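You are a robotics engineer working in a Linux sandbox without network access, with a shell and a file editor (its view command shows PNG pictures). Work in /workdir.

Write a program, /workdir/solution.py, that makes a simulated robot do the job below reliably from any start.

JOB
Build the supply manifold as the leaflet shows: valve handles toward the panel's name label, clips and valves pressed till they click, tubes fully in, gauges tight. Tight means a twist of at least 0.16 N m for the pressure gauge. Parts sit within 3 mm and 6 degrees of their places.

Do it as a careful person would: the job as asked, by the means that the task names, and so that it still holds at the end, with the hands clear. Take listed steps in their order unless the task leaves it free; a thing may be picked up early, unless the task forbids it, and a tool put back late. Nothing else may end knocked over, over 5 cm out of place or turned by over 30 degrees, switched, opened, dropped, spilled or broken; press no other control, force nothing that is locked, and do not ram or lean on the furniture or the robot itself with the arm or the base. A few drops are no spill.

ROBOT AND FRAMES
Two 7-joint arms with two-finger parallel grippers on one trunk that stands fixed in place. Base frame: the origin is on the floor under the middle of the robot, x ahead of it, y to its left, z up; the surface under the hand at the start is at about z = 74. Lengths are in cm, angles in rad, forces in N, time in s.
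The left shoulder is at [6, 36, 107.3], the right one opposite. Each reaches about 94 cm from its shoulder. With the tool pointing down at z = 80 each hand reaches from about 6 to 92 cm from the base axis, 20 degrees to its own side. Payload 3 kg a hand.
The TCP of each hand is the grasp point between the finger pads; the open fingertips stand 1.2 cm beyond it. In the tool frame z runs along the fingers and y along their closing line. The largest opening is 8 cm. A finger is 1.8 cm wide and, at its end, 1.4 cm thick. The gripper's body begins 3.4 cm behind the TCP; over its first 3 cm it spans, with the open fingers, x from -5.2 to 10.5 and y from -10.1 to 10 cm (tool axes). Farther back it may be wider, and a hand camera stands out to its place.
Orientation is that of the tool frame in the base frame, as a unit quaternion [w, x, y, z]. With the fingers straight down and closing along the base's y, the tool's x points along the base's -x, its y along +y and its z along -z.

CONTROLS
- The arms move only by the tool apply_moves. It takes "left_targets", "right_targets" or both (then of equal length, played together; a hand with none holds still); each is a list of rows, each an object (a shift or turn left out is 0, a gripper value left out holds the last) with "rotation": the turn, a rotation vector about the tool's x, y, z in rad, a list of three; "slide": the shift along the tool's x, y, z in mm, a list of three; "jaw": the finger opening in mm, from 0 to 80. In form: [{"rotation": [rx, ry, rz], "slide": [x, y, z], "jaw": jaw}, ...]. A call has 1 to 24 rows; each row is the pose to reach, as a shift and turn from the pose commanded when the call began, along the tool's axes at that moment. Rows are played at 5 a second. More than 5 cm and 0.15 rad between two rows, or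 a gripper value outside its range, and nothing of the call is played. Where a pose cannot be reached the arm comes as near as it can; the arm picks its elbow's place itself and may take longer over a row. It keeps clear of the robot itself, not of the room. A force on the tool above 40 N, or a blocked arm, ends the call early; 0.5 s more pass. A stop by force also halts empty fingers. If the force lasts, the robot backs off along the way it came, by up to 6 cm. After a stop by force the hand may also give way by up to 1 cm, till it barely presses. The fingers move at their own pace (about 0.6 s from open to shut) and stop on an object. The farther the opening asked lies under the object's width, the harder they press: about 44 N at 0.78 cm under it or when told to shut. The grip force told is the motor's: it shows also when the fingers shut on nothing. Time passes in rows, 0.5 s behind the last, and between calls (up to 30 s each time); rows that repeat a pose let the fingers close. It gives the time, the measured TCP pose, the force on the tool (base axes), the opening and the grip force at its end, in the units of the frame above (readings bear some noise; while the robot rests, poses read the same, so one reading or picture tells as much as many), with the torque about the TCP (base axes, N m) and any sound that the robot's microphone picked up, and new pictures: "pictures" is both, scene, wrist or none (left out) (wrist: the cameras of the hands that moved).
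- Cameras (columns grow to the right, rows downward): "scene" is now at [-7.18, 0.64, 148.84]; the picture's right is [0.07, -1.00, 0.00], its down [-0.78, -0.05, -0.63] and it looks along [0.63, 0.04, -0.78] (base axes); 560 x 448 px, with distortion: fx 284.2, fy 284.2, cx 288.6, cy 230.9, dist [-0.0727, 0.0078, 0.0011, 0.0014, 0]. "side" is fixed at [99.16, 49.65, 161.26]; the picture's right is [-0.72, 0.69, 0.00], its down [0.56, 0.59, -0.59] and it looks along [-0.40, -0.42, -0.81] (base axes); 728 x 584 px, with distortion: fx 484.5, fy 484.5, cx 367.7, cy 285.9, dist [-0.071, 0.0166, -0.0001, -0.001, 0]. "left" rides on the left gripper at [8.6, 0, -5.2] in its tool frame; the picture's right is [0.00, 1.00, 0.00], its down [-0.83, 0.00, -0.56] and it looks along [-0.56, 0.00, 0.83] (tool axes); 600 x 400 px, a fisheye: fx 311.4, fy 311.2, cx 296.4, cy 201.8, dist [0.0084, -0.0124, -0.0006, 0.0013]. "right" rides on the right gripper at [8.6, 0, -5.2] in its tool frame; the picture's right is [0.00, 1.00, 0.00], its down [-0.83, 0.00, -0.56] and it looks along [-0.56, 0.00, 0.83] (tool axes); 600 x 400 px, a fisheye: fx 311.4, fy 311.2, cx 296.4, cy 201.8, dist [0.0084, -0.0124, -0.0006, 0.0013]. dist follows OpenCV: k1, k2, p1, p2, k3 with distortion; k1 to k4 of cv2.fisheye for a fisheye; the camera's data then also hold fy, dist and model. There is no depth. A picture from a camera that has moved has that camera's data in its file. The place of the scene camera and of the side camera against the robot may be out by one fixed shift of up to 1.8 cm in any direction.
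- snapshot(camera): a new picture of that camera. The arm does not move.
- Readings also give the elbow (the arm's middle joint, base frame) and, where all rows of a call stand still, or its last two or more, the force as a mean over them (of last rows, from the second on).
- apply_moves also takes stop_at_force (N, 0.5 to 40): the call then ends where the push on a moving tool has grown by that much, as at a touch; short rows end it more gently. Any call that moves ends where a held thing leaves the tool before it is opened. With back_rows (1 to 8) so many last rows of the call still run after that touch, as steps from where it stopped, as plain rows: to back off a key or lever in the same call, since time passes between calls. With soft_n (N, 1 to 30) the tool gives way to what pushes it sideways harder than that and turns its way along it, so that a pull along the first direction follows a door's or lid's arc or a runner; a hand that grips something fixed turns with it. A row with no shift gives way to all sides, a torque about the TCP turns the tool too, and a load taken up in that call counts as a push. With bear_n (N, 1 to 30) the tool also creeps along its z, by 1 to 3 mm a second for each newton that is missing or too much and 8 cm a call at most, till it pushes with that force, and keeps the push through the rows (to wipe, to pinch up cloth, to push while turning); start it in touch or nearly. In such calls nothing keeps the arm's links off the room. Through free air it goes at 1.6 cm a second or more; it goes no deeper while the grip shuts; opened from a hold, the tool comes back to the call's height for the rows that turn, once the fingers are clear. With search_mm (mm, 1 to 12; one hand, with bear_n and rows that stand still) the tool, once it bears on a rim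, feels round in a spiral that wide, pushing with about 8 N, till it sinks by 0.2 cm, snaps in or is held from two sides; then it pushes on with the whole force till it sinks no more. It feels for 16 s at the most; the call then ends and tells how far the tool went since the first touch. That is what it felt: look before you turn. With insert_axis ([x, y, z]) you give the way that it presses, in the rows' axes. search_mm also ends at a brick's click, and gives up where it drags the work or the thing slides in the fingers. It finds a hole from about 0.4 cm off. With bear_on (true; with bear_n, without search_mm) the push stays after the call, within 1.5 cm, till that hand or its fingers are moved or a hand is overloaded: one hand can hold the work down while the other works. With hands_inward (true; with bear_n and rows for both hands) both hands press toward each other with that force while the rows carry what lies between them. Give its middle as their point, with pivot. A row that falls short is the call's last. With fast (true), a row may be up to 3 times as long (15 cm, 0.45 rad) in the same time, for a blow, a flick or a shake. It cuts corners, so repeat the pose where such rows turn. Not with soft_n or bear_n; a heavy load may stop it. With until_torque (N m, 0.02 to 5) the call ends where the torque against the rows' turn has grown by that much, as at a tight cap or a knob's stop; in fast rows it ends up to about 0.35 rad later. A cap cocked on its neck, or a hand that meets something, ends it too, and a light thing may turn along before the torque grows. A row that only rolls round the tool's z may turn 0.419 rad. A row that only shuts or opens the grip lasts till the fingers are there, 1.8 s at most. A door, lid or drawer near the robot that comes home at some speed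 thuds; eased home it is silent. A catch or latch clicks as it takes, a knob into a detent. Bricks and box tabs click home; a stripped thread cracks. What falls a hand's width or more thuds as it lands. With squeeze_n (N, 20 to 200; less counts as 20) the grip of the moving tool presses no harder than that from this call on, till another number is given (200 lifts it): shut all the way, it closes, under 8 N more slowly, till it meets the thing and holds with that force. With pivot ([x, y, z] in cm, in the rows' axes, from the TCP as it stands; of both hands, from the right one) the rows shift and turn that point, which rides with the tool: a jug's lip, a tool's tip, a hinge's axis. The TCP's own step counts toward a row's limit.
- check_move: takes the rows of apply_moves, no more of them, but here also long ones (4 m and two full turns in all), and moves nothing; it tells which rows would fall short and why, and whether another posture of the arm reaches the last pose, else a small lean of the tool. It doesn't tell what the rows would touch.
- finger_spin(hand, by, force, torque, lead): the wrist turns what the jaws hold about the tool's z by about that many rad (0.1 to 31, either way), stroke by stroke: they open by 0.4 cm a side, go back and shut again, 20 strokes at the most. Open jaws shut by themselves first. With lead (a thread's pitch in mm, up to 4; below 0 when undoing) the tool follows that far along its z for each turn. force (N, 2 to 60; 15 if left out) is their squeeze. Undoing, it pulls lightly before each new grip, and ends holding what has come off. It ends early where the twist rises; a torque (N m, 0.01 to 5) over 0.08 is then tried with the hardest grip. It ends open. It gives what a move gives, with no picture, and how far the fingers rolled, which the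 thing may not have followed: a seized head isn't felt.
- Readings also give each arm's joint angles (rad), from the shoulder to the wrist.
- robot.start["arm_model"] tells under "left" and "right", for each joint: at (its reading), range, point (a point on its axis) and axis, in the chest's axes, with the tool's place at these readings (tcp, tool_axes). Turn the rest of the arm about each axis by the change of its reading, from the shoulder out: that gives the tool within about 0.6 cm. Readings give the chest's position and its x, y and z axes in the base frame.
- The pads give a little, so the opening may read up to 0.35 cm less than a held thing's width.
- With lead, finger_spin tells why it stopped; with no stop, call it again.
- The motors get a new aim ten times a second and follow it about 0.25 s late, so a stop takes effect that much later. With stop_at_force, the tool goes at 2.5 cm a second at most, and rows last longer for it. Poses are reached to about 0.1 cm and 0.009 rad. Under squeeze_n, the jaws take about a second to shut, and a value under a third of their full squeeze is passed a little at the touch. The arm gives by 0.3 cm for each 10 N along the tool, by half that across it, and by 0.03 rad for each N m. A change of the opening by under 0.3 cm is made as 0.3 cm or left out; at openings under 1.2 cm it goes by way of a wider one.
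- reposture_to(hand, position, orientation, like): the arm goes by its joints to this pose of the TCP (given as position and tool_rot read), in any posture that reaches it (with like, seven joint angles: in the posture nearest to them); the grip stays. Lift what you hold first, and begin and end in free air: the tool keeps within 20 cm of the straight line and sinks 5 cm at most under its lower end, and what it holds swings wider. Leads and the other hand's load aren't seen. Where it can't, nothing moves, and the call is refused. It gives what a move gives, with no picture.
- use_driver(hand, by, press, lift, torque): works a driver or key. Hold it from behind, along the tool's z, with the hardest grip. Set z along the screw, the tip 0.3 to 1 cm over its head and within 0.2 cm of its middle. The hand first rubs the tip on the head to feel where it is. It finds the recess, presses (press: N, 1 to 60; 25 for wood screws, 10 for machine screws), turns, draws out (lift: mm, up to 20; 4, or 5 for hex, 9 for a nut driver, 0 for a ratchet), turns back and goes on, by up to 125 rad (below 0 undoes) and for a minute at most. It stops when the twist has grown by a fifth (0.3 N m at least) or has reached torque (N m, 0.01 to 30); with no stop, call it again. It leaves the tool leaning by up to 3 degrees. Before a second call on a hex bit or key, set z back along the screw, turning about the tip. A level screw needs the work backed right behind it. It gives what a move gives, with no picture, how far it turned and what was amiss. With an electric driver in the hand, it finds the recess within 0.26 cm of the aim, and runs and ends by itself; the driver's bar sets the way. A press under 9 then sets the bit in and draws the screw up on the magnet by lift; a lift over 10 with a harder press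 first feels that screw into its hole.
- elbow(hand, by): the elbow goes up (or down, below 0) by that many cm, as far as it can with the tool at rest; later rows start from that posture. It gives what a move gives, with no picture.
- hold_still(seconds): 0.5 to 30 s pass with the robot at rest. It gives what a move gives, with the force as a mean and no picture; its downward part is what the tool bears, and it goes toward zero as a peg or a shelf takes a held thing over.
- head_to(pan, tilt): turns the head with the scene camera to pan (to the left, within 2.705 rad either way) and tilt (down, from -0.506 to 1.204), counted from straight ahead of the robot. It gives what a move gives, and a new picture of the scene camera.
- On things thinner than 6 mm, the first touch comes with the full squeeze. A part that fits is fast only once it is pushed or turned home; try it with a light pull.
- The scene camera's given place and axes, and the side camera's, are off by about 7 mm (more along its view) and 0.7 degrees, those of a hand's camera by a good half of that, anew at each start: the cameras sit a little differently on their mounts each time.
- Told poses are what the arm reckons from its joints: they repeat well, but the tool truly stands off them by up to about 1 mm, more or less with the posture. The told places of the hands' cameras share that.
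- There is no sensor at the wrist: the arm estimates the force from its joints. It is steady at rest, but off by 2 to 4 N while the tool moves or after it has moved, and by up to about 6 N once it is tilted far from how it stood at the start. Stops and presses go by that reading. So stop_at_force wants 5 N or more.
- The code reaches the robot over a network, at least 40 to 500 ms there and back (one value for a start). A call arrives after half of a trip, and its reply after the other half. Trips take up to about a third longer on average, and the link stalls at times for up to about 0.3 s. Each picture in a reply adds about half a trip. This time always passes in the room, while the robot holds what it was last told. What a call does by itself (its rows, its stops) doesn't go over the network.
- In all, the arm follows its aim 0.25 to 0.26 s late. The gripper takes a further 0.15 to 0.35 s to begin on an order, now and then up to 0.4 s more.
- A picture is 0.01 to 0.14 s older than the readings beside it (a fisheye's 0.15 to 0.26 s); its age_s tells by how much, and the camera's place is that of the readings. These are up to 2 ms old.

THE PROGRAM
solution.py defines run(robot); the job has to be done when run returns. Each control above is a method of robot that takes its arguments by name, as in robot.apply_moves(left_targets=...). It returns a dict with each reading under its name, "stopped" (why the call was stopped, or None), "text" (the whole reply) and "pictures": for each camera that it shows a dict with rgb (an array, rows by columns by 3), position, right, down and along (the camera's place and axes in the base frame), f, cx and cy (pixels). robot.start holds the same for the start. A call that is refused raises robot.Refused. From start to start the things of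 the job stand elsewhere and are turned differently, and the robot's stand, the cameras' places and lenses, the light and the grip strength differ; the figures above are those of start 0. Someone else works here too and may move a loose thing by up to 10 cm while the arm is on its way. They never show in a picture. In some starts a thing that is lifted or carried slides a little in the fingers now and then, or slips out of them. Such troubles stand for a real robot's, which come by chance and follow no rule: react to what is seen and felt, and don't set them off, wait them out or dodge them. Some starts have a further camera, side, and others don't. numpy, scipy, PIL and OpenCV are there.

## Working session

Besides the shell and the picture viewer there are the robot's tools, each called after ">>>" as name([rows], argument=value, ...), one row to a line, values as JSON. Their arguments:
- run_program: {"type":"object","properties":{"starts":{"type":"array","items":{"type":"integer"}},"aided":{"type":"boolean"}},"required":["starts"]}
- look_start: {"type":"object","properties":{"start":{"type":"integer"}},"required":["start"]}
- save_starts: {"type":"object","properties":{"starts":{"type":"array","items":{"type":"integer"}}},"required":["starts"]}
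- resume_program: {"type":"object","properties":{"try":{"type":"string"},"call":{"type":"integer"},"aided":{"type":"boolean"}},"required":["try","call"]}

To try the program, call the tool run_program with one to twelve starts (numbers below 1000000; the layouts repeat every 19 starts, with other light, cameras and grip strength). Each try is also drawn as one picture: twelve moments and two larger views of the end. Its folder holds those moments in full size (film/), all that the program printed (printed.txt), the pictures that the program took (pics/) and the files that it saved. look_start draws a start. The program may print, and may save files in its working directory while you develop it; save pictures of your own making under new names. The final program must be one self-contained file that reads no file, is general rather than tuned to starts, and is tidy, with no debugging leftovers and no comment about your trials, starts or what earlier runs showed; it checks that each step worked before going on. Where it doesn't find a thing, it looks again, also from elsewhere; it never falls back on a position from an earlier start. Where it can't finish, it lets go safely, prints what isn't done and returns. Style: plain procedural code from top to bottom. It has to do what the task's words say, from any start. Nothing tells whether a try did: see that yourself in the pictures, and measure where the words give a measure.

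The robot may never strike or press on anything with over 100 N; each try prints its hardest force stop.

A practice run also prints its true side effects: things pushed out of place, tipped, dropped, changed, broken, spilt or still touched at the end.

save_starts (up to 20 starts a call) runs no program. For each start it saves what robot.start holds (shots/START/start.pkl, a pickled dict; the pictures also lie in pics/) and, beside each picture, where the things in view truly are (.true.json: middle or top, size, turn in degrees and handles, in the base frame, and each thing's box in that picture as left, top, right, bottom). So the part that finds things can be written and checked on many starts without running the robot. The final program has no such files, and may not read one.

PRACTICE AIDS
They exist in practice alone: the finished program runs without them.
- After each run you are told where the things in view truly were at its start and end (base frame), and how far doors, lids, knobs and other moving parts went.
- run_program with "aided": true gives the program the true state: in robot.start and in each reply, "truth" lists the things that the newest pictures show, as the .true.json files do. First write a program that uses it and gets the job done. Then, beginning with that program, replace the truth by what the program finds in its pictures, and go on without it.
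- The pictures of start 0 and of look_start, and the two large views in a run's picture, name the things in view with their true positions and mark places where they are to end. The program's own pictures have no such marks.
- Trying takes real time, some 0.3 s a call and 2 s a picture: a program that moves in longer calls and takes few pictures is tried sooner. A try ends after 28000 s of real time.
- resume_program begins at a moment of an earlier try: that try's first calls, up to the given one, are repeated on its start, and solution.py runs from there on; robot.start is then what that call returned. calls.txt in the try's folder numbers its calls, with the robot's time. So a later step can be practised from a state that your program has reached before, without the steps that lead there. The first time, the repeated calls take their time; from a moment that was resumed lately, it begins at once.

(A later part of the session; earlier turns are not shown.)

```bash
cd /workdir && cat src/g_grasp.py
```

```text
# ---------------------------------------------------------------- choosing grasps

SLACK, STAND_OFF = 0.45, 10.0
WEIGHT = {"header": 6.0, "valve": 1.2, "gauge": 0.8, "tube": 0.1, "clip": 0.1}


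def pinches(kind):
    """Where a part may be pinched: poses in its frame whose y is the closing line. Symmetric twins are left out."""
    across, lengthwise = turn(X, math.pi / 2), turn(Z, math.pi / 2)
    if kind == "header":
        return np.concatenate([shift(x=np.array([-0.3, -1.5, 1.0, -3.0, 2.4, -4.5, 4.0, -5.7, 5.4])),
                               shift(x=np.array([-0.3, -5.7, 5.0])) @ across])
    if kind == "clip":
        along = shift(y=np.array([0, 1.2, 2.2]))
        return np.concatenate([shift(x=np.array([0, 0.45, 0.8])), along @ lengthwise, along @ across])
    if kind == "valve":
        return np.concatenate([combinations(shift(z=np.array([0, 0.9, 1.9, 2.5, 2.8])), ROUND[:12]), across[None]])
    return shift(z=np.array({"gauge": [1.1, -1.2], "tube": [0, 1.5, 2.7]}[kind]))


@functools.lru_cache(None)
def grasps_for(kind):
    """Tool poses in a part's frame at which the pads hold it well, with their widths and costs."""
    depths = {"clip": (0.35, 0.7, 0.85, 1.0), "header": (0.3, 0.8, 1.3)}.get(kind, (0.3, 0.7))
    skin = surface(shape_of(kind, "red")["solids"], 0.15 if kind != "header" else 0.2)
    found = []
    for tool in combinations(pinches(kind), turn(Y, np.arange(24) * math.pi / 12), shift(z=-np.array(depths))):
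        x, y, z = place(inverse(tool), skin).T
        between = (np.abs(x) < 0.9) & (z > -0.55) & (z < 1.2)
        low, high = y[between].min(), y[between].max()
        beyond = np.abs(y - (low + high) / 2) - (high - low) / 2
        in_the_way = (np.abs(x) < 1.1) & (z < 1.4) & (beyond > np.where(z > -0.8, 0.12, 0.3))
        if in_the_way.any() or ((z < -3.15) & (np.abs(x) < 2.5)).any() or ((z < -4.2) & (np.abs(y) < 2)).any():
            continue
        patches = [np.stack([x, z], 1)[between & (np.abs(y - side) < 0.06)] for side in (low, high)]
        first, second = (patch.mean(0) for patch in patches)
        spread = min(np.sqrt(patch.var(0).sum()) for patch in patches)
        skew = norm(first - second) / (high - low)
        if spread > 0.2 and skew < 0.2 and max(first[1], second[1]) < 0.95:
            tool = tool @ shift(y=(low + high) / 2)
            centre = place(tool, [((first[0] + second[0]) / 2, 0, (first[1] + second[1]) / 2)])[0]
            cost = 0.25 / spread + 6 * skew + 0.04 * WEIGHT[kind] * norm(centre) / spread
            cost += 4 * (kind == "valve" and 3 < high - low < 5) + 1.5 * (kind == "header") * max(abs(centre[0]) - 3, 0)
            found += [(way @ tool @ roll, high - low, way[:3, :3] @ centre, cost)
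                      for way in either_way_up(kind) for roll in ROUND[::12]]
    poses, widths, centres, costs = map(np.array, zip(*found))
    return SimpleNamespace(poses=poses, widths=widths, centres=centres, costs=costs)


FINGER_POINTS = surface(finger_shape(0)[3:], 0.3)
FINGER_COSTS, PALM_COSTS = (np.inf, 2.5, 0.8, 0.2, 0.05, 0), (np.inf, 5, 1.3, 0.45, 0.15, 0)


def finger_room(maps, tools, openings):
    """The margin that both open fingers keep."""
    sides = [tools @ flip @ shift(y=openings / 2) for flip in ROUND[::12]]
    return np.minimum(*[room_around(maps, side, FINGER_POINTS, above=0) for side in sides])


def hand_costs(tools, widths, maps, steepest=0.9):
    """For each arm: the cost of having the open hand at each pose, and of the last stretch there along its z."""
    openings = np.minimum(widths + 2 * SLACK, 8)
    lean = np.arccos(np.clip(-tools[:, 2, 2], -1, 1))
    costs = 1.5 * lean ** 2 + 0.3 * lean + 3 * np.abs(tools[:, 2, 1])
    alive = np.nonzero((lean < steepest) & (np.abs(tools[:, 2, 1]) < 0.55) & (widths > 0))[0]
    for back, share in ((0, 1.0), (2, 0.1), (4, 0.1)):
        there = tools[alive] @ shift(z=-back)
        fingers = np.interp(finger_room(maps, there, openings[alive]), (0, *MARGINS), FINGER_COSTS)
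        alive, there, fingers = (part[np.isfinite(fingers)] for part in (alive, there, fingers))
        costs[alive] += share * (fingers + np.interp(room_around(maps, there, PALM_POINTS), (0, *MARGINS), PALM_COSTS))
        alive = alive[np.isfinite(costs[alive])]
    found = {arm: np.full(len(tools), np.inf) for arm in ARMS}
    for arm in ARMS if len(alive) else ():
        found[arm][alive] = costs[alive] + strain(arm, tools[alive], maps)
    return found


def access(thing, where, usable=True, without=()):
    """For each arm, symmetric twin and grasp: the cost of the hand's place, with the part at `where`."""
    grasps, twins = grasps_for(thing.kind), SYMMETRIES[thing.kind]
    found = hand_costs(combinations(where @ twins, grasps.poses), np.tile(grasps.widths * usable, len(twins)),
                       obstacles([thing, *without]))
    return {arm: costs.reshape(len(twins), -1) for arm, costs in found.items()}


def strain(arm, tools, maps):
    """The cost of reaching poses and of rising from them.

    It grows toward the joints' ends, with a straight wrist, and across the other arm's side.
    """
    angles, room = posture(arm, tools)
    cramped = follow(arm, angles, moved(tools[:, None], np.outer([5, 10], Z)))[1] < 0.05
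    costs = 0.08 / np.maximum(room, 0.03) + 2.5 * cramped + 5 * np.clip(0.4 - angles[:, 5], 0, 0.4)
    costs += np.maximum(0, -SIDE[arm] * tools[:, 1, 3]) / 40 + ill_luck(arm, tools)
    apart = arms_apart(arm, angles, posture(OTHER[arm], rest_pose(OTHER[arm], ALOFT)[None])[0])
    return np.where((room > 0.06) & (links_room(maps, arm, angles) > 0.5) & (apart > 7), costs, np.inf)


def mountable(kind):
    """Which grasps can press a part home, or turn it, without twisting it in the fingers."""
    grasps = grasps_for(kind)
    if kind == "header":
        return np.abs(grasps.poses[:, 2, 1]) < 0.1
    centred = norm(grasps.centres[:, :2]) < (0.7 if kind == "valve" else 0.35)
    return centred & (grasps.poses[:, 2, 2] < -0.999) & (grasps.widths > 3) if kind == "gauge" else centred


def hand_balls(tools, widths):
    """Centres and radii of balls that lie within the hands."""
    fingers = np.array([(0, side * y, z) for side in (-1, 1) for y, z in ((0.75, 0.3), (1.4, -1.1), (1.7, -2.5))])
    body = np.array([(0, y, -5.6) for y in range(-8, 9, 2)] + [(0, y, -9) for y in (-7, -2.5, 2.5, 7)]
                    + [(-3.5, 0, -6.4), (9.3, 0, -6.4)])
    fingers = fingers + np.sign(fingers) * Y * widths[:, None, None] / 2
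    centres = np.concatenate([place(tools, fingers), place(tools, body)], 1)
    return np.float32(centres), np.float32([0.4] * 6 + [2.3] * 9 + [3.0] * 4 + [1.8, 1.5])


def hands_apart(giver, giver_width, taker, taker_width):
    """How near two hands come while one takes over from the other; the poses are in the part's frame."""
    nearest = np.inf
    for still, still_width, moving, moving_width in ((giver, giver_width, taker, taker_width),
                                                     (taker, taker_width, giver, giver_width)):
        solids = placed(still, np.concatenate([finger_shape(still_width), PALM]))
        fingers = place(ROUND[::12] @ shift(y=moving_width / 2 + SLACK), FINGER_POINTS[::5]).reshape(-1, 3)
        path = moving @ shift(z=-np.array([0, 1.5, 3.5]))
        nearest = min(nearest, distance_to(solids, place(path, PALM_POINTS[::4])).min(),
                      distance_to(solids, place(path, fingers)).min() + 1.0)
    return nearest


def meeting_pose(holds, maps):
    """A pose of the part, over the table, that both arms reach with their grasps; None if there is none."""
    first, second = (holds[arm][:3, 2] for arm in ARMS)
    between = frame((0, 0, 0), -(first + second) + 0.01 * holds["left"][:3, 0], second - first)
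    chance = np.random.default_rng(0)
    count = 400
    turns = (turn(Z, math.pi / 2 + chance.uniform(-0.7, 0.7, count)) @ turn(Y, chance.uniform(-0.6, 0.6, count))
             @ turn(X, chance.uniform(-1, 1, count) * (1.2 if first @ second > -0.9 else math.pi)))
    spots = np.stack([state.front + chance.uniform(12, 28, count), chance.uniform(-14, 14, count),
                      TABLE + chance.uniform(18, 34, count)], 1)
    poses = moved(turns @ inverse(between), spots)
    costs, angles = 0.05 * (spots[:, 2] - TABLE), {}
    for arm in ARMS:
        tools = poses @ holds[arm]
        angles[arm], room = posture(arm, tools)
        room = np.minimum(room, posture(arm, tools @ shift(z=-STAND_OFF))[1])
        clear = (room > 0.12) & (links_room(maps, arm, angles[arm]) > 1)
        for back in (0, STAND_OFF):
            clear[clear] = room_around(maps, tools[clear] @ shift(z=-back), PALM_POINTS[::3], above=1.5) >= 2
        costs = costs + np.where(clear, 0.3 / np.maximum(room, 0.1) + np.maximum(0, tools[:, 2, 2]), np.inf)
        costs += 5 * np.clip(0.4 - angles[arm][:, 5], 0, 0.4) + ill_luck(arm, tools) + ill_luck(arm, tools @ shift(z=-STAND_OFF))
    costs[arms_apart("left", angles["left"], angles["right"]) < 6] = np.inf
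    return poses[costs.argmin()] if np.isfinite(costs.min()) else None


def best_few(costs, count):
    order = np.argsort(costs, kind="stable")[:count]
    return order[np.isfinite(costs[order])]


def plan_handover(kind, giver, offers, offer_widths, offer_costs, wishes, limit=np.inf):
    """The best way for the other arm to take a part over; `wishes` are the costs of its grasps after that."""
    grasps, twins, maps = grasps_for(kind), SYMMETRIES[kind], obstacles()
    offered, wished = best_few(offer_costs, 250), best_few(wishes, 240 // len(twins))
    if not len(offered) or not len(wished) or offer_costs.min() + wishes.min() > limit:
        return None
    takes = combinations(twins, grasps.poses[wished])
    giving, radii = hand_balls(offers[offered], offer_widths[offered])
    taking = hand_balls(takes, np.tile(grasps.widths[wished], len(twins)) + SLACK)[0]
    rough = np.array([(cdist(balls, taking.reshape(-1, 3)) - radii[:, None]).min(0) for balls in giving])
    rough = (rough.reshape(len(offered), len(takes), -1) - radii).min(2)
    costs = offer_costs[offered, None] + np.tile(wishes[wished], len(twins)) + np.interp(rough, (1.2, 2.6), (1.5, 0))
    costs[(offers[offered, :3, 2] @ takes[:, :3, 2].T > 0.6) | (rough < 1.2)] = np.inf
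    best = None
    for pair in best_few(costs.ravel(), 150):
        one, two = np.unravel_index(pair, costs.shape)
        if costs[one, two] > limit - 0.3:
            break
        offer, wish = offered[one], wished[two % len(wished)]
        room = hands_apart(offers[offer], offer_widths[offer], takes[two], grasps.widths[wish])
        cost = costs[one, two] + (np.interp(room, (1.25, 1.6, 2.2), (1.5, 0.4, 0)) if room > 1.25 else np.inf)
        meeting = meeting_pose({giver: offers[offer], OTHER[giver]: takes[two]}, maps) if cost < limit else None
        if meeting is not None:
            limit = cost
            best = SimpleNamespace(cost=cost, offer=offer, grasp=takes[two], width=grasps.widths[wish],
                                   index=wish, meeting=meeting, room=room)
    return best


def wishes_for(thing, goal, mounting):
    """For each arm and grasp, the cost of bringing a part to its goal."""
    found = access(thing, goal, mountable(thing.kind) if mounting else True)
    return {arm: (2 if mounting else 1) * costs.min(0) + grasps_for(thing.kind).costs for arm, costs in found.items()}


def plan_pick(kind, picks, wishes):
    """The arm and the grasp with which to pick a part up, with a handover only where that is needed."""
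    grasps, plans = grasps_for(kind), []
    for arm, costs in picks.items():
        twin, index = np.unravel_index((costs + wishes[arm]).argmin(), costs.shape)
        plans.append((costs[twin, index] + wishes[arm][index], arm, twin, index, None))
    for arm, costs in picks.items():
        limit = min(plan[0] for plan in plans) - HANDOVER_COST
        way = plan_handover(kind, arm, grasps.poses, grasps.widths, costs.min(0) + grasps.costs, wishes[OTHER[arm]], limit)
        if way:
            plans.append((way.cost + HANDOVER_COST, arm, costs[:, way.offer].argmin(), way.offer, way))
    cost, arm, twin, index, way = min(plans, key=lambda plan: plan[0])
    return SimpleNamespace(cost=cost, arm=arm, grasp=SYMMETRIES[kind][twin] @ grasps.poses[index],
                           width=grasps.widths[index], way=way)


HANDOVER_COST, DETOUR_COST = 3.5, 3.0


def parking_poses(thing, turns):
    """Poses at which a part, turned one of these ways, could be set down on level ground; the roomiest first."""
    heights = height_map([thing])
    highest, lowest = cv2.dilate(heights, disc(6)), cv2.erode(heights, disc(6))
    spots = np.stack(np.meshgrid(state.front + np.arange(6, 50, 1.5), np.arange(state.right + 8, state.left - 8, 1.5)), -1)
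    spots = np.pad(spots.reshape(-1, 2), ((0, 0), (0, 1)))
    tall, low = (ndimage.distance_transform_edt(heights < TABLE + level)[cells_of(spots)] * CELL for level in (4.5, 1.5))
    reach = norm(spots[:, None, :2] - [model.points[0, :2] for model in state.model.values()])
    costs = (0.5 * np.maximum(13 - tall, 0) + 0.5 * np.maximum(7 - low, 0) + 0.2 * np.maximum(reach.min(1) - 66, 0)
             + 0.015 * reach.max(1) + 0.3 * np.maximum(state.front + 11 - spots[:, 0], 0))
    poses = []
    for turned in combinations(ROUND[::3], turns):
        points = place(turned, thing.points)
        cells = cells_of(spots[:, None] + points[::1 + len(points) // 60])
        level = (highest[cells].max(1) - lowest[cells].min(1) < 0.05) & (heights[cells_of(spots)] < TABLE + 1)
        level &= spots[:, 0] + points[:, 0].min() > state.front + 3
        poses.append((moved(turned, spots + Z * (heights[cells_of(spots)] - points[:, 2].min())[:, None])[level], costs[level]))
    poses, costs = map(np.concatenate, zip(*poses))
    order = np.argsort(costs + np.random.default_rng(0).uniform(0, 0.05, len(costs)))
    return poses[order], costs[order]


def lying_turn(thing, where):
    """How a part that is turned like `where` comes to lie on level ground; a valve rolls onto its handle."""
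    turned = levelled(thing, where)
    if thing.kind == "valve" and abs(turned[2, 2]) < 0.5:
        rolls = turned @ turn(Z, np.arange(0, 1.8, 0.02)[:, None] * [1, -1]).reshape(-1, 4, 4)
        return rolls[np.abs(rolls[:, 2, 1] - 0.36).argsort(kind="stable")[:4].min()]
    return turned


def plan_parking(thing, picks, wishes=None, away_from=None):
    """A pick and a free place for a part, from which it can go on as wished."""
    upright = [np.eye(4)] if wishes else []
    poses, costs = parking_poses(thing, [lying_turn(thing, thing.pose)] + upright)
    if wishes:
        for arm in ARMS:
            costs = costs + 0.2 * np.maximum(norm(poses[:, :2, 3] - state.model[arm].points[0, :2]) - 76, 0)
    if away_from is not None:
        costs = costs + np.maximum(17 - norm(poses[:, :2, 3] - away_from[:2]), 0)
    best = SimpleNamespace(cost=np.inf)
    for _ in range(14 if any(np.isfinite(cost).any() for cost in picks.values()) and len(poses) else 0):
        spot, crowding = poses[costs.argmin()], costs.min()
        near = norm(poses[:, :2, 3] - spot[:2, 3]) < 9
        costs = costs + near * (0.3 + 1.2 * (np.abs(poses[:, 2, :3] - spot[2, :3]).max(1) < 0.1) + 9 * (gap(poses, spot)[1] < 0.3))
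        onward = plan_pick(thing.kind, access(thing, spot), wishes).cost if wishes else 0.3 * crowding
        if onward < best.cost:
            plan = plan_pick(thing.kind, picks, wishes_for(thing, spot, False))
            plan.cost, plan.thing, plan.goal, plan.mounting = plan.cost + onward + DETOUR_COST, thing, spot, False
            best = min(best, plan, key=lambda plan: plan.cost)
        if best.cost < 14 - 6 * (not wishes):
            break
    return best


def plan_clearing(thing, wishes):
    """A plan to set aside a loose part that stands in the hand's way to this one."""
    near = [other for other in neighbours(thing, 6) if other.kind in PARTS and not other.mounted]
    near = sorted(near, key=lambda other: norm(other.pose[:2, 3] - thing.pose[:2, 3]) - other.pose[2, 3])[:5]
    best = SimpleNamespace(cost=np.inf)
    for count in (1, 2, 3):
        gains = [(min((costs + grasps_for(thing.kind).costs + np.minimum(wishes[arm], 5)).min() for arm, costs
                      in access(thing, thing.pose, without=group).items()), group)
                 for group in itertools.combinations(near, count) if best.cost > 4 + 6 * count]
        for onward, group in sorted(gains, key=lambda gain: gain[0])[:2]:
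            for blocker in group if onward + 5 * count < best.cost else ():
                plan = plan_parking(blocker, access(blocker, blocker.pose), away_from=thing.pose[:3, 3])
                plan.cost += onward + 5 * (count - 1)
                best = min(best, plan, key=lambda plan: plan.cost)
    return best


def plan_step(candidates, seat):
    """The next pick toward getting one of the candidates onto the seat: straight there, or to a free place first."""
    wishes = wishes_for(candidates[0], seat, True)
    if not any(np.isfinite(costs).any() for costs in wishes.values()):
        return SimpleNamespace(cost=np.inf)
    picks, plans = [access(thing, thing.pose) for thing in candidates], []
    for thing, own in zip(candidates, picks):
        plan = plan_pick(thing.kind, own, wishes)
        plan.thing, plan.goal, plan.mounting = thing, seat, True
        plans.append(plan)
    for thing, own in zip(candidates, picks):
        if min(plan.cost for plan in plans) > (9 if plans[-1].cost > 14 or len(plans) == len(picks) else 14):
            plans.append(plan_parking(thing, own, wishes))
    for thing in candidates:
        if min(plan.cost for plan in plans) > (14 if len(plans) > 2 * len(picks) else 10):
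            plans.append(plan_clearing(thing, wishes))
    return min(plans, key=lambda plan: plan.cost)
```

```bash
cd /workdir && cat src/h_look.py
```

```text
# ---------------------------------------------------------------- looking

CAMERA = frame((8.6, 0, -5.2), (-0.563, 0, 0.8265), Y)
STOCK = {"header": {"red": 1, "blue": 1}, "tube": {"red": 3, "blue": 3}, "gauge": {None: 2},
         "valve": {"red": 3, "blue": 3}, "clip": {None: 4}}
UNSEEN = TABLE + 8.6


def look(arm):
    """A new view from a hand's camera."""
    hands = np.concatenate([hand_solids(tool_pose(which), opening(which), which == arm) for which in ARMS])
    loads = [(hold.thing, placed(hold.thing.pose, hold.thing.solids, 0.2)) for hold in state.holds.values()]
    for _, solids in loads:
        solids["colour"] = COLOURS.index("other")
    view = new_view(arm, state.robot.snapshot(camera=arm)["pictures"][arm], hands, loads)
    return read_colours(view) if arm in state.gain else view


def view_pose(target, distance, bearing, slant):
    """The tool pose at which its camera looks at the target, `slant` off the vertical."""
    turned = turn(Z, bearing) @ turn(Y, 0.598 - slant) @ DOWN
    camera = turned @ CAMERA
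    return moved(turned, np.asarray(target) - camera[..., :3, 2] * distance - camera[..., :3, 3])


def views_from(arm, poses):
    """Views, one by one, from those of the tool poses that the hand gets to."""
    for where in poses:
        if room_around(obstacles(), where[None], carried_points(arm))[0] >= 0.3 and posture(arm, where[None])[1][0] > 0.05:
            try:
                travel(arm, where, detours=OTHER[arm] not in state.holds)
            except Setback:
                continue
            yield look(arm)


def free_arms(target):
    """The arms that hold nothing, the nearer first."""
    return sorted(set(ARMS) - set(state.holds), key=lambda arm: norm(state.model[arm].points[0] - target))


def look_round(target, distance=24):
    """Views of a place from several sides."""
    views = []
    for arm in free_arms(target):
        if len(views) < 4:
            bearings = SIDE[arm] * np.array([1.0, 0.0, -1.0, -2.0, -3.0])
            views += views_from(arm, [*view_pose(target, distance, bearings, 0.55), view_pose(target, distance + 4, 0, 0.1)])
    return views


def tour():
    """Views of the whole table: from high up, round the middle, round each side, and from straight above."""
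    stations = [(26, 30, 42, 0, 0.35), (30, 4, 42, -0.4, 0.45)]
    stations += [(21, 3, 30, bearing, 0.5) for bearing in (0.9, -0.2, -1.5, -2.8)]
    stations += [(22, 34, 32, bearing, 0.55) for bearing in (-3, -2, -1, 0, 1)]
    stations += [(36, 30, 29, 0, 0.3), (22, 44, 29, 0, 0.15), (8, 34, 29, 0, 0.15), (16, 20, 29, 0, 0.15)]
    views = []
    for arm, side in SIDE.items():
        views += views_from(arm, [view_pose((state.front + x, state.middle + side * y, TABLE + 2), distance, side * bearing, slant)
                                  for x, y, distance, bearing, slant in stations])
        retire(arm)
    return views


def lay_ground(level, doubt):
    """Starts the ground afresh at a level, with the walls and the stand behind the leaflet."""
    xs, ys = (CORNER[:, None, None] + CELL * np.indices(CELLS)).astype(np.float32)
    state.ground = np.where((ys > state.left - 1) | (xs > state.back - 1), WALL, level).astype(np.float32)
    for leaflet in (thing for thing in state.things if thing.kind == "leaflet"):
        x, y, _ = leaflet.pose[:3, 3]
        across = (xs - x) * leaflet.pose[0, 1] + (ys - y) * leaflet.pose[1, 1]
        behind = (xs - x) * leaflet.pose[1, 1] - (ys - y) * leaflet.pose[0, 1] + doubt
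        slope = np.minimum(TABLE + 1 + behind / math.tan(LEAN), TABLE + 27 + doubt)
        state.ground = np.maximum(state.ground, np.float32(slope * (np.abs(across) < 21 + doubt) * (behind > 0)))


def look_ahead():
    """Finds the table and the leaflet with the head's camera."""
    for pan, tilt in ((0, 0.9), (0.1, 0.8), (-0.1, 1.0)):
        picture = command("head_to", pan=pan, tilt=tilt)["pictures"]["scene"]
        state.gain["scene"] = white_balance([picture["rgb"]])
        view = read_colours(new_view("scene", picture))
        if find_table(view):
            state.things = find_leaflet(view)
            if state.things:
                return
    raise Setback("the table with the leaflet is not in sight")


def survey():
    """Finds everything on the table, and how the hands' cameras sit on their mounts."""
    look_ahead()
    leaflet = state.things[0]
    lay_ground(UNSEEN, 2.0)
    views = tour()
    for arm in ARMS:
        state.gain[arm] = white_balance([view.rgb for view in views if view.camera == arm])
    views = [read_colours(view) for view in views]
    find(evidence(views), views, "panel", {None: 1})
    if state.things[-1].kind != "panel":
        raise Setback("the panel is not in sight")
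    state.panel = state.things[-1]
    refine(views, [state.panel], (), (10, 8, 6, 4, 3), [flat_prior(state.panel)], calibrate=True)
    refine(best_views(views, leaflet, 10), [leaflet], [state.panel], (16, 12, 8, 5, 3))
    volume = evidence(views)
    lay_ground(TABLE, 0.4)
    mark_cloth(volume)
    for kind, wanted in {"board": {None: 2}, **STOCK}.items():
        find(volume, views, kind, wanted)
    mark_pegs()
    for _ in range(2):
        refine(views, state.things[1:], [leaflet], (3, 2), [belief(thing, 0.5) for thing in state.things[1:]], calibrate=True)
    if lacking():
        search()


def belief(thing, give):
    """The prior of a known thing."""
    if thing.mounted:
        home = state.panel.pose @ thing.home
        return prior(thing, home, home, [0.12, 0.1, 0.03, 0.008, 0.04 / thing.size, 0.12 / thing.size])
    return resting_prior(thing, give) if thing.kind in PARTS else flat_prior(thing, give)


def loose_parts():
    return [thing for thing in standing() if thing.kind in PARTS and not thing.mounted]


def forget(things):
    """Drops things from what is known; till they are found again, the hands keep high near their places."""
    state.things = [thing for thing in state.things if not among(thing, things)]
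    state.lost += things


def lacking():
    """How many parts of each kind and colour have no known place."""
    counts = {kind: {colour: count - sum((thing.kind, thing.colour) == (kind, colour) for thing in state.things)
                     for colour, count in wanted.items()} for kind, wanted in STOCK.items()}
    return {kind: {colour: count for colour, count in wanted.items() if count > 0}
            for kind, wanted in counts.items() if max(wanted.values()) > 0}


def take_stock(views, hints):
    """Checks the known things against new views, and searches these for the parts that are lacking."""
    if not fit_panel(views, 1.0):
        find_panel(views)
    forget(astray(views, loose_parts(), loose_parts()))
    volume = evidence(views) if lacking() else None
    for kind, wanted in lacking().items():
        known = len(state.things)
        find(volume, views, kind, wanted, [hint.pose for hint in hints if hint.kind == kind])
        astray(views, state.things[known:], state.things[known:])


def search(hints=()):
    """Looks for the lost things: round their last places first, then all over the table."""
    hints, spots = [*state.lost, *hints], [thing.pose[:2, 3] for thing in state.lost]
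    ground, raised = state.ground, np.maximum(state.ground, UNSEEN)
    try:
        while spots:
            spot = np.clip(spots[0], (state.front + 5, state.right + 5), (state.front + 50, state.left - 10))
            spots = [other for other in spots[1:] if norm(other - spot) > 12]
            state.ground = raised
            views = look_round(np.append(spot, TABLE + 2), 30)
            state.ground = ground
            take_stock(views, hints)
        if lacking():
            state.ground = raised
            views = tour()
            state.ground = ground
            take_stock(views, hints)
    finally:
        state.ground, state.lost = ground, []


def astray(views, things, updated=()):
    """Those of the things that the views show not to be in their places; the `updated` keep their fitted poses."""
    things, gone = [thing for thing in things if best_views(views, thing, 1)], []
    if not things:
        return []
    before = [thing.pose for thing in things]
    others = [thing for thing in standing() if not among(thing, things)]
    found = refine(views, things, others, (8, 6, 4, 3), [belief(thing, 0.2) for thing in things])
    for index, thing in enumerate(things):
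        thing.support, thing.border = support(found, index)
        if not among(thing, updated):
            thing.pose = before[index]
        if thing.border > 25 and thing.support < (LIKELY if among(thing, updated) else 0.25):
            gone.append(thing)
        elif thing.border > 8 and thing.support < 0.25 and bareness(views, thing) > 0.35:
            gone.append(thing)
    return gone


def check_surroundings(views, target):
    """Checks that the loose parts still are where they were, and fits the target's pose anew."""
    gone = astray(views, [thing for thing in loose_parts() if gap(thing.pose, target.pose)[0] < 28], [target])
    if gone:
        forget(gone)
        raise Setback(f"a {gone[0].kind} is no longer where it was")


def handle_offset(views, valve):
    """How far along its axis a valve's handle sits from the middle of its body."""
    found, ends = refine(views, [valve], neighbours(valve), (4, 3, 3), [belief(valve, 0.2)]), np.zeros((2, 2, 2))
    for edges in found:
        along, handle = edges.normals @ valve.pose[:3, 2], edges.owners == len(valve.solids) - 1
        trust = edges.clear * edges.worth * (np.abs(along) > 0.8) / (1 + (edges.offsets / 2.5) ** 4)
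        np.add.at(ends, (1 * handle, 1 * (along > 0)), np.stack([trust * edges.offsets * edges.pixel, trust], 1))
    (body_low, body_high), (handle_low, handle_high) = ends[..., 0] / (ends[..., 1] + 0.2)
    return (handle_high - handle_low - body_high + body_low) / 2


def tell_ends(valve):
    """Looks straight across a lying valve to tell its ends apart: the handle sits a little nearer the lower one."""
    across = np.cross(Z, valve.pose[:3, 2])
    bearing = math.atan2(across[1], across[0]) + math.pi * (across @ valve.pose[:3, 1] < 0)
    stations = [(0, 0.45), (0, 0.15), (math.pi, 0.0), (1.57, 0.0), (-1.57, 0.0), (0.8, 0.0), (-0.8, 0.0)]
    poses = [view_pose(valve.pose[:3, 3], distance, bearing + swing, slant)
             for distance in (19, 23, 28) for swing, slant in stations]
    views, offset = [], 0
    for view in itertools.chain(*(views_from(arm, poses) for arm in free_arms(valve.pose[:3, 3]))):
        views.append(view)
        check_surroundings(views, valve)
        offset = handle_offset(views, valve)
        if len(views) > 4 or len(views) > 1 and abs(offset) > 0.025:
            break
    if offset > 0:
        valve.pose = valve.pose @ FLIP
    valve.top_known = True


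def carry_panel(before):
    """Lets the mounted parts follow the panel from its former pose."""
    for thing in state.things:
        if thing.mounted:
            thing.pose = state.panel.pose @ inverse(before) @ thing.pose


def fit_panel(views, give):
    """Fits the panel to the views; tells whether they bear it out."""
    panel = state.panel
    for reaches in ((10, 7, 5), (4, 3, 3)):
        before = panel.pose
        panel.support, panel.border = support(refine(views, [panel], neighbours(panel), reaches, [flat_prior(panel, give)]))
        carry_panel(before)
    return panel.support > 0.35 or panel.border < 40


def find_panel(views):
    """Finds the panel again, after someone has moved it."""
    panel, tried = state.panel, []
    for where, _ in itertools.islice(flat_guesses(evidence(views), "panel"), 12):
        if norm(where[:3, 3] - panel.pose[:3, 3]) < 25 or tried:
            before, panel.pose = panel.pose, where
            carry_panel(before)
            fit_panel(views, 3.0)
            fit_panel(views, 3.0)
            tried.append((panel.support * (panel.border > 40), panel.pose))
    share, where = max(tried, key=lambda entry: entry[0], default=(0, panel.pose))
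    before, panel.pose = panel.pose, where
    carry_panel(before)
    if share < LIKELY:
        raise Setback("the panel is not in sight")


PADS = np.array([(x, 0, z) for x in (-0.7, 0, 0.7) for z in (-0.3, 0.3, 0.9)])


def pinched(hold, tool):
    """Whether both pads would touch the held part as it is placed now."""
    solids = placed(hold.thing.pose, hold.thing.solids)
    return all(distance_to(solids, place(tool, PADS + side * hold.width / 2 * Y)).min() < 0.25 for side in (-1, 1))


def fit_held(arm, views):
    """Measures how a part sits in the fingers; a slide is believed only where it fits the views clearly better.

    One camera always has the same sight of the part, so its small corrections are not added up.
    """
    hold, tool = state.holds[arm], tool_pose(arm)
    thing, expected = hold.thing, tool @ hold.correction @ inverse(hold.grasp)
    slides = combinations(shift(x=np.array([0, 0.6, -0.6])), shift(z=np.array([0, 0.6, -0.6])),
                          turn(Y, np.array([0, 0.3, -0.3])))
    slides = sorted(slides, key=lambda slide: norm(move_vector(slide) * [1, 1, 1, 2, 2, 2]))
    trials = [(np.eye(4), [0.12, 0.04, 0.06, 0.02, 0.05, 0.02], (12, 9, 7, 5, 4, 4), 0.0)]
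    trials += [(slide, [0.3, 0.05, 0.3, 0.04, 0.15, 0.04], (16, 12, 9, 7, 5, 4, 4), 0.12) for slide in slides]
    tried = [(0.25, thing.pose)]
    for slide, spreads, reaches, handicap in trials:
        if max(share for share, _ in tried) < SURE:
            thing.pose = tool @ slide @ inverse(tool) @ expected
            found = refine(views, [thing], neighbours(thing, 25), reaches, [prior(thing, thing.pose, tool, spreads)])
            tried.append(((support(found)[0] - handicap) * pinched(hold, tool), thing.pose))
    thing.support, thing.pose = max(tried, key=lambda entry: entry[0])
    distance, angle = gap(expected, thing.pose)
    slid = distance + 3 * angle > 0.55
    hold.grasp = inverse(thing.pose) @ tool
    hold.correction = np.eye(4) if slid or len(views) > 1 else inverse(tool) @ expected @ hold.grasp
    hold.doubtful = len(views) == 1 and (hold.doubtful or slid or thing.support < 0.45)


def side_views(arm):
    """Views of what one hand holds, from the other hand's camera."""
    other, target = OTHER[arm], state.holds[arm].thing.pose[:3, 3]
    bearings = SIDE[other] * np.array([-1.4, -0.7, -2.1, 0.0])
    poses = np.concatenate([view_pose(target, distance, bearings, 0.95) for distance in (27, 33)])
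    apart = distance_to(carried_solids(arm, tool_pose(arm)), place(poses, PALM_POINTS[::4])).min(1)
    views = list(itertools.islice(views_from(other, poses[apart > 5]), 2))
    retire(other)
    return views
```

```bash
cd /workdir && cat src/e_see.py
```

```text
# ---------------------------------------------------------------- pictures

def camera_pose(view):
    return view.told @ state.mount[view.camera] @ view.nudge


def project(view, points, camera=None):
    """Pixel columns and rows of points in the base frame."""
    camera = camera_pose(view) if camera is None else camera
    x, y, z = np.moveaxis(((points - camera[:3, 3]) @ camera[:3, :3]).astype(np.float32), -1, 0)
    k = view.lens["dist"]
    if view.lens["model"] == "fisheye":
        radius = np.sqrt(x * x + y * y) + 1e-9
        angle = np.arctan2(radius, z)
        square = angle * angle
        scale = angle * (1 + square * (k[0] + square * (k[1] + square * (k[2] + square * k[3])))) / radius
    else:
        z = np.maximum(z, 1e-3)
        square = np.minimum((x * x + y * y) / (z * z), 2.0)
        scale = (1 + square * (k[0] + square * (k[1] + square * k[4]))) / z
    return view.lens["cx"] + view.lens["f"] * scale * x, view.lens["cy"] + view.lens["fy"] * scale * y


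def sample(image, columns, rows):
    """The image's values at a two-dimensional array of places; 0 outside."""
    return cv2.remap(image, columns.astype(np.float32), rows.astype(np.float32), cv2.INTER_LINEAR)


def pixel_rays(view, columns, rows):
    """Rays of a hand camera through pixels, in the camera's axes."""
    pixels = np.stack([columns, rows], -1)
    flat = (pixels - [view.lens["cx"], view.lens["cy"]]) / [view.lens["f"], view.lens["fy"]]
    angles = np.linspace(0, 1.4, 50)
    bent = angles * (1 + sum(k * angles ** (2 * power + 2) for power, k in enumerate(view.lens["dist"])))
    angle = np.interp(norm(flat), bent, angles)[..., None]
    return np.concatenate([unit(flat) * np.sin(angle), np.cos(angle)], -1)


TABLE_GREEN = np.array([92.0, 107.0, 91.0])
SHADES = {"green": [(62, 72, 60), (80, 92, 78), (95, 110, 94), (103, 119, 102)],
          "wood": [(98, 74, 47), (128, 98, 64), (156, 122, 84), (163, 129, 89), (173, 139, 98), (190, 152, 108)],
          "brass": [(67, 58, 21), (85, 50, 10), (115, 67, 15), (122, 76, 22), (129, 83, 28), (137, 94, 36),
                    (170, 126, 55), (213, 168, 81), (236, 204, 109), (258, 255, 185)],
          "copper": [(110, 46, 6), (133, 63, 18), (139, 73, 30), (184, 109, 57)],
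          "red": [(70, 11, 7), (97, 35, 21), (126, 35, 24), (106, 53, 35), (141, 47, 37), (156, 69, 62), (211, 140, 134)],
          "blue": [(8, 20, 47), (44, 43, 55), (38, 47, 73), (73, 59, 62), (43, 67, 120), (59, 78, 125), (142, 154, 188)],
          "black": [(16, 16, 14), (31, 22, 15), (45, 22, 4), (39, 36, 32), (68, 66, 65)],
          "white": [(180, 173, 163), (213, 204, 193), (250, 238, 222)]}


def hue_space(colours):
    """Colours as brightness and two tints, scaled so that 1 is a slight difference."""
    total = colours.sum(-1) + 45
    red, green, blue = np.moveaxis(colours, -1, 0)
    return np.stack([5 * np.log(total), 55 * (red - green) / total, 40 * (green - blue) / total], -1)


@functools.lru_cache(None)
def colour_table():
    """For each colour, in steps of 4, how much it looks like each material."""
    colours = hue_space(4 * np.indices((80, 80, 80), np.float32).reshape(3, -1).T + 2)
    likeness = [sum((1 + ((colours - shade) ** 2).sum(1) / 5) ** -4 for shade in hue_space(np.float32(SHADES[name])))
                for name in COLOURS[:-1]]
    likeness = np.stack(likeness + [np.full(len(colours), 0.004, np.float32)], 1)
    return np.round(255 * likeness / likeness.sum(1, keepdims=True)).astype(np.uint8)


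def white_balance(pictures):
    """The gains that give the table its usual green."""
    pixels = np.concatenate([cv2.blur(rgb, (5, 5))[::4, ::4].reshape(-1, 3) for rgb in pictures]).astype(float)
    red, green, blue = pixels.T
    return TABLE_GREEN / np.median(pixels[(green > 1.04 * red) & (green > blue) & (green < 1.5 * red)], 0)


def read_colours(view):
    """Gives a view its balanced light and its materials' shares."""
    balanced = (view.rgb * state.gain[view.camera]).astype(np.float32)
    view.light = np.minimum(cv2.GaussianBlur(balanced ** 2, (0, 0), 0.7) / 2, 65535).astype(np.uint16)
    view.shares = colour_table()[np.minimum(cv2.GaussianBlur(balanced, (0, 0), 0.7) / 4, 79).astype(int) @ [6400, 80, 1]]
    return view


FIELD = math.cos(1.04)


def open_pixels(view):
    """Where a hand camera's picture shows the room and not the hands."""
    height, width = view.rgb.shape[:2]
    rays = pixel_rays(view, *np.meshgrid(np.arange(1.5, width, 4), np.arange(1.5, height, 4))).reshape(-1, 3)
    camera = camera_pose(view)
    free = (cast(screens(view), camera[:3, 3], rays @ camera[:3, :3].T)[1] < 0) & (rays[:, 2] > FIELD)
    return cv2.resize(free.reshape(-1, width // 4).astype(np.uint8), (width, height), interpolation=cv2.INTER_NEAREST)


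def new_view(camera, picture, hands=None, loads=()):
    told = frame(picture["position"], picture["along"], picture["right"])
    return SimpleNamespace(camera=camera, told=told, nudge=np.eye(4), lens=picture, rgb=picture["rgb"], hands=hands,
                           loads=loads)


def screens(view, things=()):
    """The solids of the hands in a view, and of what they carried, unless that is one of the things."""
    return np.concatenate([view.hands] + [solids for load, solids in view.loads if not among(load, things)])


def hand_solids(tool, width, own):
    solids = np.concatenate([finger_shape(width), PALM[:1] if own else PALM])
    return placed(tool, solids, 0.1 if own else 0.25)


# ---------------------------------------------------------------- fitting shapes to edges in the pictures

def outline(thing, eye):
    """Points on the outlines of a thing's solids as seen from the eye, their outward normals and their solids."""
    eye = place(inverse(thing.pose), [eye])[0]
    samples, owners = thing.rims
    sight = samples[:, 0] - eye
    turning = (samples[:, 2] * sight).sum(1) * (samples[:, 3] * sight).sum(1) < 0
    samples, normals = samples[turning], unit(np.cross(sight, samples[:, 1]))[turning]
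    normals *= np.sign((normals * (samples[:, 2] + samples[:, 3])).sum(1))[:, None]
    points, normals, owners = [samples[:, 0]], [normals], [owners[turning]]
    for index in np.nonzero(thing.solids["round"] & (thing.solids["half"][:, 2] > 0.1))[0]:
        where, (radius, _, half) = thing.solids["pose"][index], thing.solids["half"][index]
        x, y, _ = (eye - where[:3, 3]) @ where[:3, :3]
        angles = math.atan2(y, x) + np.array([-1, 1]) * math.acos(radius / max(math.hypot(x, y), radius))
        count = math.ceil(2 * half / thing.spacing)
        out = np.repeat(np.cos(angles)[:, None] * X + np.sin(angles)[:, None] * Y, count, 0)
        along = np.tile((2 * np.arange(count) + 1) / count - 1, 2)[:, None] * half * Z
        points.append(place(where, radius * out + along))
        normals.append(out @ where[:3, :3].T)
        owners.append(np.full(2 * count, index))
    return place(thing.pose, np.concatenate(points)), np.concatenate(normals) @ thing.pose[:3, :3].T, np.concatenate(owners)


def in_sight(view, points, things=()):
    camera, (columns, rows), (height, width) = camera_pose(view), project(view, points), view.rgb.shape[:2]
    sight = points - camera[:3, 3]
    framed = (columns > 1) & (columns < width - 2) & (rows > 1) & (rows < height - 2) & (unit(sight) @ camera[:3, 2] > FIELD)
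    return framed & (cast(screens(view, things), camera[:3, 3], unit(sight))[0] > norm(sight))


def scenery(things):
    """The solids of the things and of the table, and the index of each thing's first solid."""
    solids = [placed(thing.pose, thing.solids) for thing in things] + [state.table]
    return np.concatenate(solids), np.cumsum([0] + [len(own) for own in solids])


def expected_edges(view, things, solids, firsts):
    """The borders between materials that the things should show in a view."""
    eye = camera_pose(view)[:3, 3]
    outlines = [outline(thing, eye) for thing in things]
    points, normals, owners = (np.concatenate(part) for part in zip(*outlines))
    which = np.repeat(np.arange(len(things)), [len(part[0]) for part in outlines])
    owners = owners + firsts[which]
    pixel = norm(points - eye) / view.lens["f"]
    keep = np.all([in_sight(view, points + way * pixel[:, None] * normals, things) for way in (-4, 4)], 0)
    points, normals, owners, which, pixel = (part[keep] for part in (points, normals, owners, which, pixel))
    aside, solids = 1.3 * pixel[:, None] * normals, np.concatenate([solids, screens(view, things)])
    depth, first = cast(solids, eye, unit(np.concatenate([points - aside, points + aside]) - eye))
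    (_, depth), (inner, outer) = depth.reshape(2, -1), first.reshape(2, -1)
    inside, outside = solids["colour"][owners], np.where(outer < 0, len(COLOURS) - 1, solids["colour"][outer])
    keep = (inner == owners) & (inside != outside) & (inside < len(COLOURS) - 1) & (depth > norm(points - eye) - 0.5)
    # White looks like wood in the shade, so its border with black is looked for from the black side.
    swap = (inside == COLOURS.index("white")) & (outside == COLOURS.index("black"))
    inside[swap], outside[swap], normals[swap] = outside[swap], inside[swap], -normals[swap]
    spacing = np.array([thing.spacing for thing in things])[which]
    edges = dict(points=points, normals=normals, which=which, owners=owners, pixel=pixel, inside=inside,
                 outside=outside, worth=np.minimum(spacing / pixel / 6, 1.0))
    return SimpleNamespace(view=view, **{name: part[keep] for name, part in edges.items()})


def find_edges(edges, reach):
    """Looks across each expected border for the real one: its offset in pixels, and how clear it is."""
    view, steps, every = edges.view, np.arange(-reach - 3, reach + 4), np.arange(len(edges.points))
    columns, rows = project(view, edges.points[:, None] + steps[:, None] * (edges.pixel[:, None] * edges.normals)[:, None])
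    light = np.float32(2) * sample(view.light, columns, rows)
    height, width = view.rgb.shape[:2]
    spots = np.clip(np.rint(rows).astype(int), 0, height - 1), np.clip(np.rint(columns).astype(int), 0, width - 1)
    inside, outside = (view.shares[(*spots, colour[:, None])] / 255 for colour in (edges.inside, edges.outside))
    outside[edges.outside == len(COLOURS) - 1] = 0.7
    count = 2 * reach + 1
    before = np.maximum(inside[:, :count], inside[:, 1:count + 1])
    after = 1 - np.minimum(inside[:, 5:-1], inside[:, 6:])
    fitting = before * after * (0.4 + 0.6 * np.maximum(outside[:, 5:-1], outside[:, 6:]))
    fitting *= (spots[0][:, 6:] % (height - 1) > 0) & (spots[1][:, 6:] % (width - 1) > 0)
    change = norm(light[:, 3:-1] - light[:, 1:-3])
    peak, contrast = change[:, 1:-1], change[:, 1:-1] / np.sqrt(4 * light[:, 3:-3].mean(2) + 100)
    clear = fitting * (peak >= change[:, :-2]) * (peak > change[:, 2:]) * contrast / (contrast + 10)
    best = (clear * np.sqrt(contrast) * np.exp(-(steps[3:-3] / reach) ** 2)).argmax(1)
    left, middle, right = (change[every, best + step] for step in range(3))
    edges.offsets = best - reach + np.clip(0.5 * (right - left) / np.maximum(2 * middle - left - right, 1e-6), -1, 1)
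    edges.clear, edges.filled = clear[every, best], inside[:, max(reach - 2, 0):reach + 2].max(1)


def small_move(step):
    return moved(spin(step[3:]), step[:3])


def move_vector(step):
    return np.concatenate([step[:3, 3], turn_vector(step)])


def prior(thing, expected, about, spreads):
    """The belief that a thing is at a pose, give or take shifts and turns along the axes of the pose `about`."""
    seen = inverse(about) @ expected
    turned = seen[:3, :3]
    carry = np.block([[turned, np.cross(seen[:3, 3], turned.T).T], [np.zeros((3, 3)), turned]])
    return thing, expected, carry.T @ np.diag(1 / np.square(spreads)) @ carry


def refine(views, things, others=(), reaches=(6, 4, 3, 2), priors=(), calibrate=False):
    """Moves the things till their outlines lie on the pictures' edges; gives the edges of the last round.

    Each view may give a little, as the arm's reckoning does; with `calibrate`, the cameras' places on their
    mounts are fitted as well.
    """
    first_view, first_mount = len(things), len(things) + len(views)
    size, found = 6 * (first_mount + len(ARMS)), []
    for reach in reaches:
        solids, firsts = scenery([*things, *others])
        found = [expected_edges(view, things, solids, firsts) for view in views]
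        slopes, measured = [], [edges for edges in found if len(edges.points)]
        for edges in measured:
            find_edges(edges, reach)
            number, camera = [view is edges.view for view in views].index(True), camera_pose(edges.view)
            own, shake = np.zeros((len(edges.points), 6)), -leverage(camera, edges.points, edges.normals)
            for index, thing in enumerate(things):
                its = edges.which == index
                own[its] = leverage(thing.pose, edges.points[its], edges.normals[its])
            values = np.concatenate([own, shake, shake * calibrate], 1) / edges.pixel[:, None]
            starts = np.broadcast_arrays(edges.which, first_view + number, first_mount + ARMS.index(edges.view.camera))
            columns = 6 * np.stack(starts, 1)[..., None] + np.arange(6)
            slopes.append(sparse.csr_matrix((values.ravel(), columns.ravel(), 18 * np.arange(len(own) + 1)), (len(own), size)))
        if not slopes:
            break
        spreads = [[1.5] * 3 + [0.4] * 3] * len(things) + [VIEW_SPREAD] * len(views) + [MOUNT_SPREAD] * len(ARMS)
        strayed = [np.zeros(6)] * len(things) + [move_vector(view.nudge) for view in views]
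        strayed += [move_vector(state.mount[arm]) * calibrate for arm in ARMS]
        blocks = [np.diag(1 / np.square(spread)) for spread in spreads]
        for thing, expected, block in priors:
            index = [thing is other for other in things].index(True)
            blocks[index], strayed[index] = block, move_vector(inverse(expected) @ thing.pose)
        stiffness, strayed = block_diag(*blocks), np.concatenate(strayed)
        slope, offsets = sparse.vstack(slopes, "csr"), np.concatenate([edges.offsets for edges in measured])
        trust, step = np.concatenate([edges.clear * edges.worth for edges in measured]) / 0.5 ** 2, np.zeros(size)
        for scale in (reach, reach / 2, reach / 3):
            weighted = (sparse.diags(trust / (1 + ((offsets - slope @ step) / scale) ** 2) ** 2) @ slope).T
            step = np.linalg.solve((weighted @ slope).toarray() + stiffness, weighted @ offsets - stiffness @ strayed)
        for edges, slope in zip(measured, slopes):
            edges.offsets = edges.offsets - slope @ step
        moves = [small_move(part) for part in step.reshape(-1, 6)]
        for thing, move in zip(things, moves):
            thing.pose = thing.pose @ move
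        for view, move in zip(views, moves[len(things):]):
            view.nudge = view.nudge @ move
        for arm, move in zip(ARMS, moves[-2:]):
            state.mount[arm] = state.mount[arm] @ move
    return [edges for edges in found if len(edges.points)]


VIEW_SPREAD = [0.03] * 3 + [0.001] * 3
MOUNT_SPREAD = [0.4] * 3 + [0.008] * 3


def leverage(where, points, normals):
    """How far points go along their normals for small shifts and turns about a pose's own axes."""
    points, normals = (points - where[:3, 3]) @ where[:3, :3], normals @ where[:3, :3]
    return np.concatenate([normals, np.cross(points, normals)], 1)


def support(found, index=0):
    """The share of a thing's expected borders that the pictures show, and how much border was expected."""
    seen = expected = 0.0
    for edges in found:
        own, astray = edges.which == index, edges.offsets / np.maximum(1.3, 0.07 / edges.pixel)
        seen += (edges.worth * np.minimum(edges.clear / 0.4, 1) / (1 + astray ** 4))[own].sum()
        expected += edges.worth[own].sum()
    return seen / (expected + 1), expected


def bareness(views, thing):
    """The share of a thing's place in the views that shows bare table or wood instead."""
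    solids, firsts = scenery([thing, *neighbours(thing)])
    points, bare = place(thing.pose, thing.points), []
    for view in views:
        eye = camera_pose(view)[:3, 3]
        first = cast(solids, eye, unit(points - eye))[1]
        shown = in_sight(view, points, [thing]) & (first >= 0) & (first < firsts[1])
        bare += list(sample(view.shares, *project(view, points[None]))[0, shown, :2].sum(1) / 255)
    return sum(bare) / (len(bare) + 5)
```

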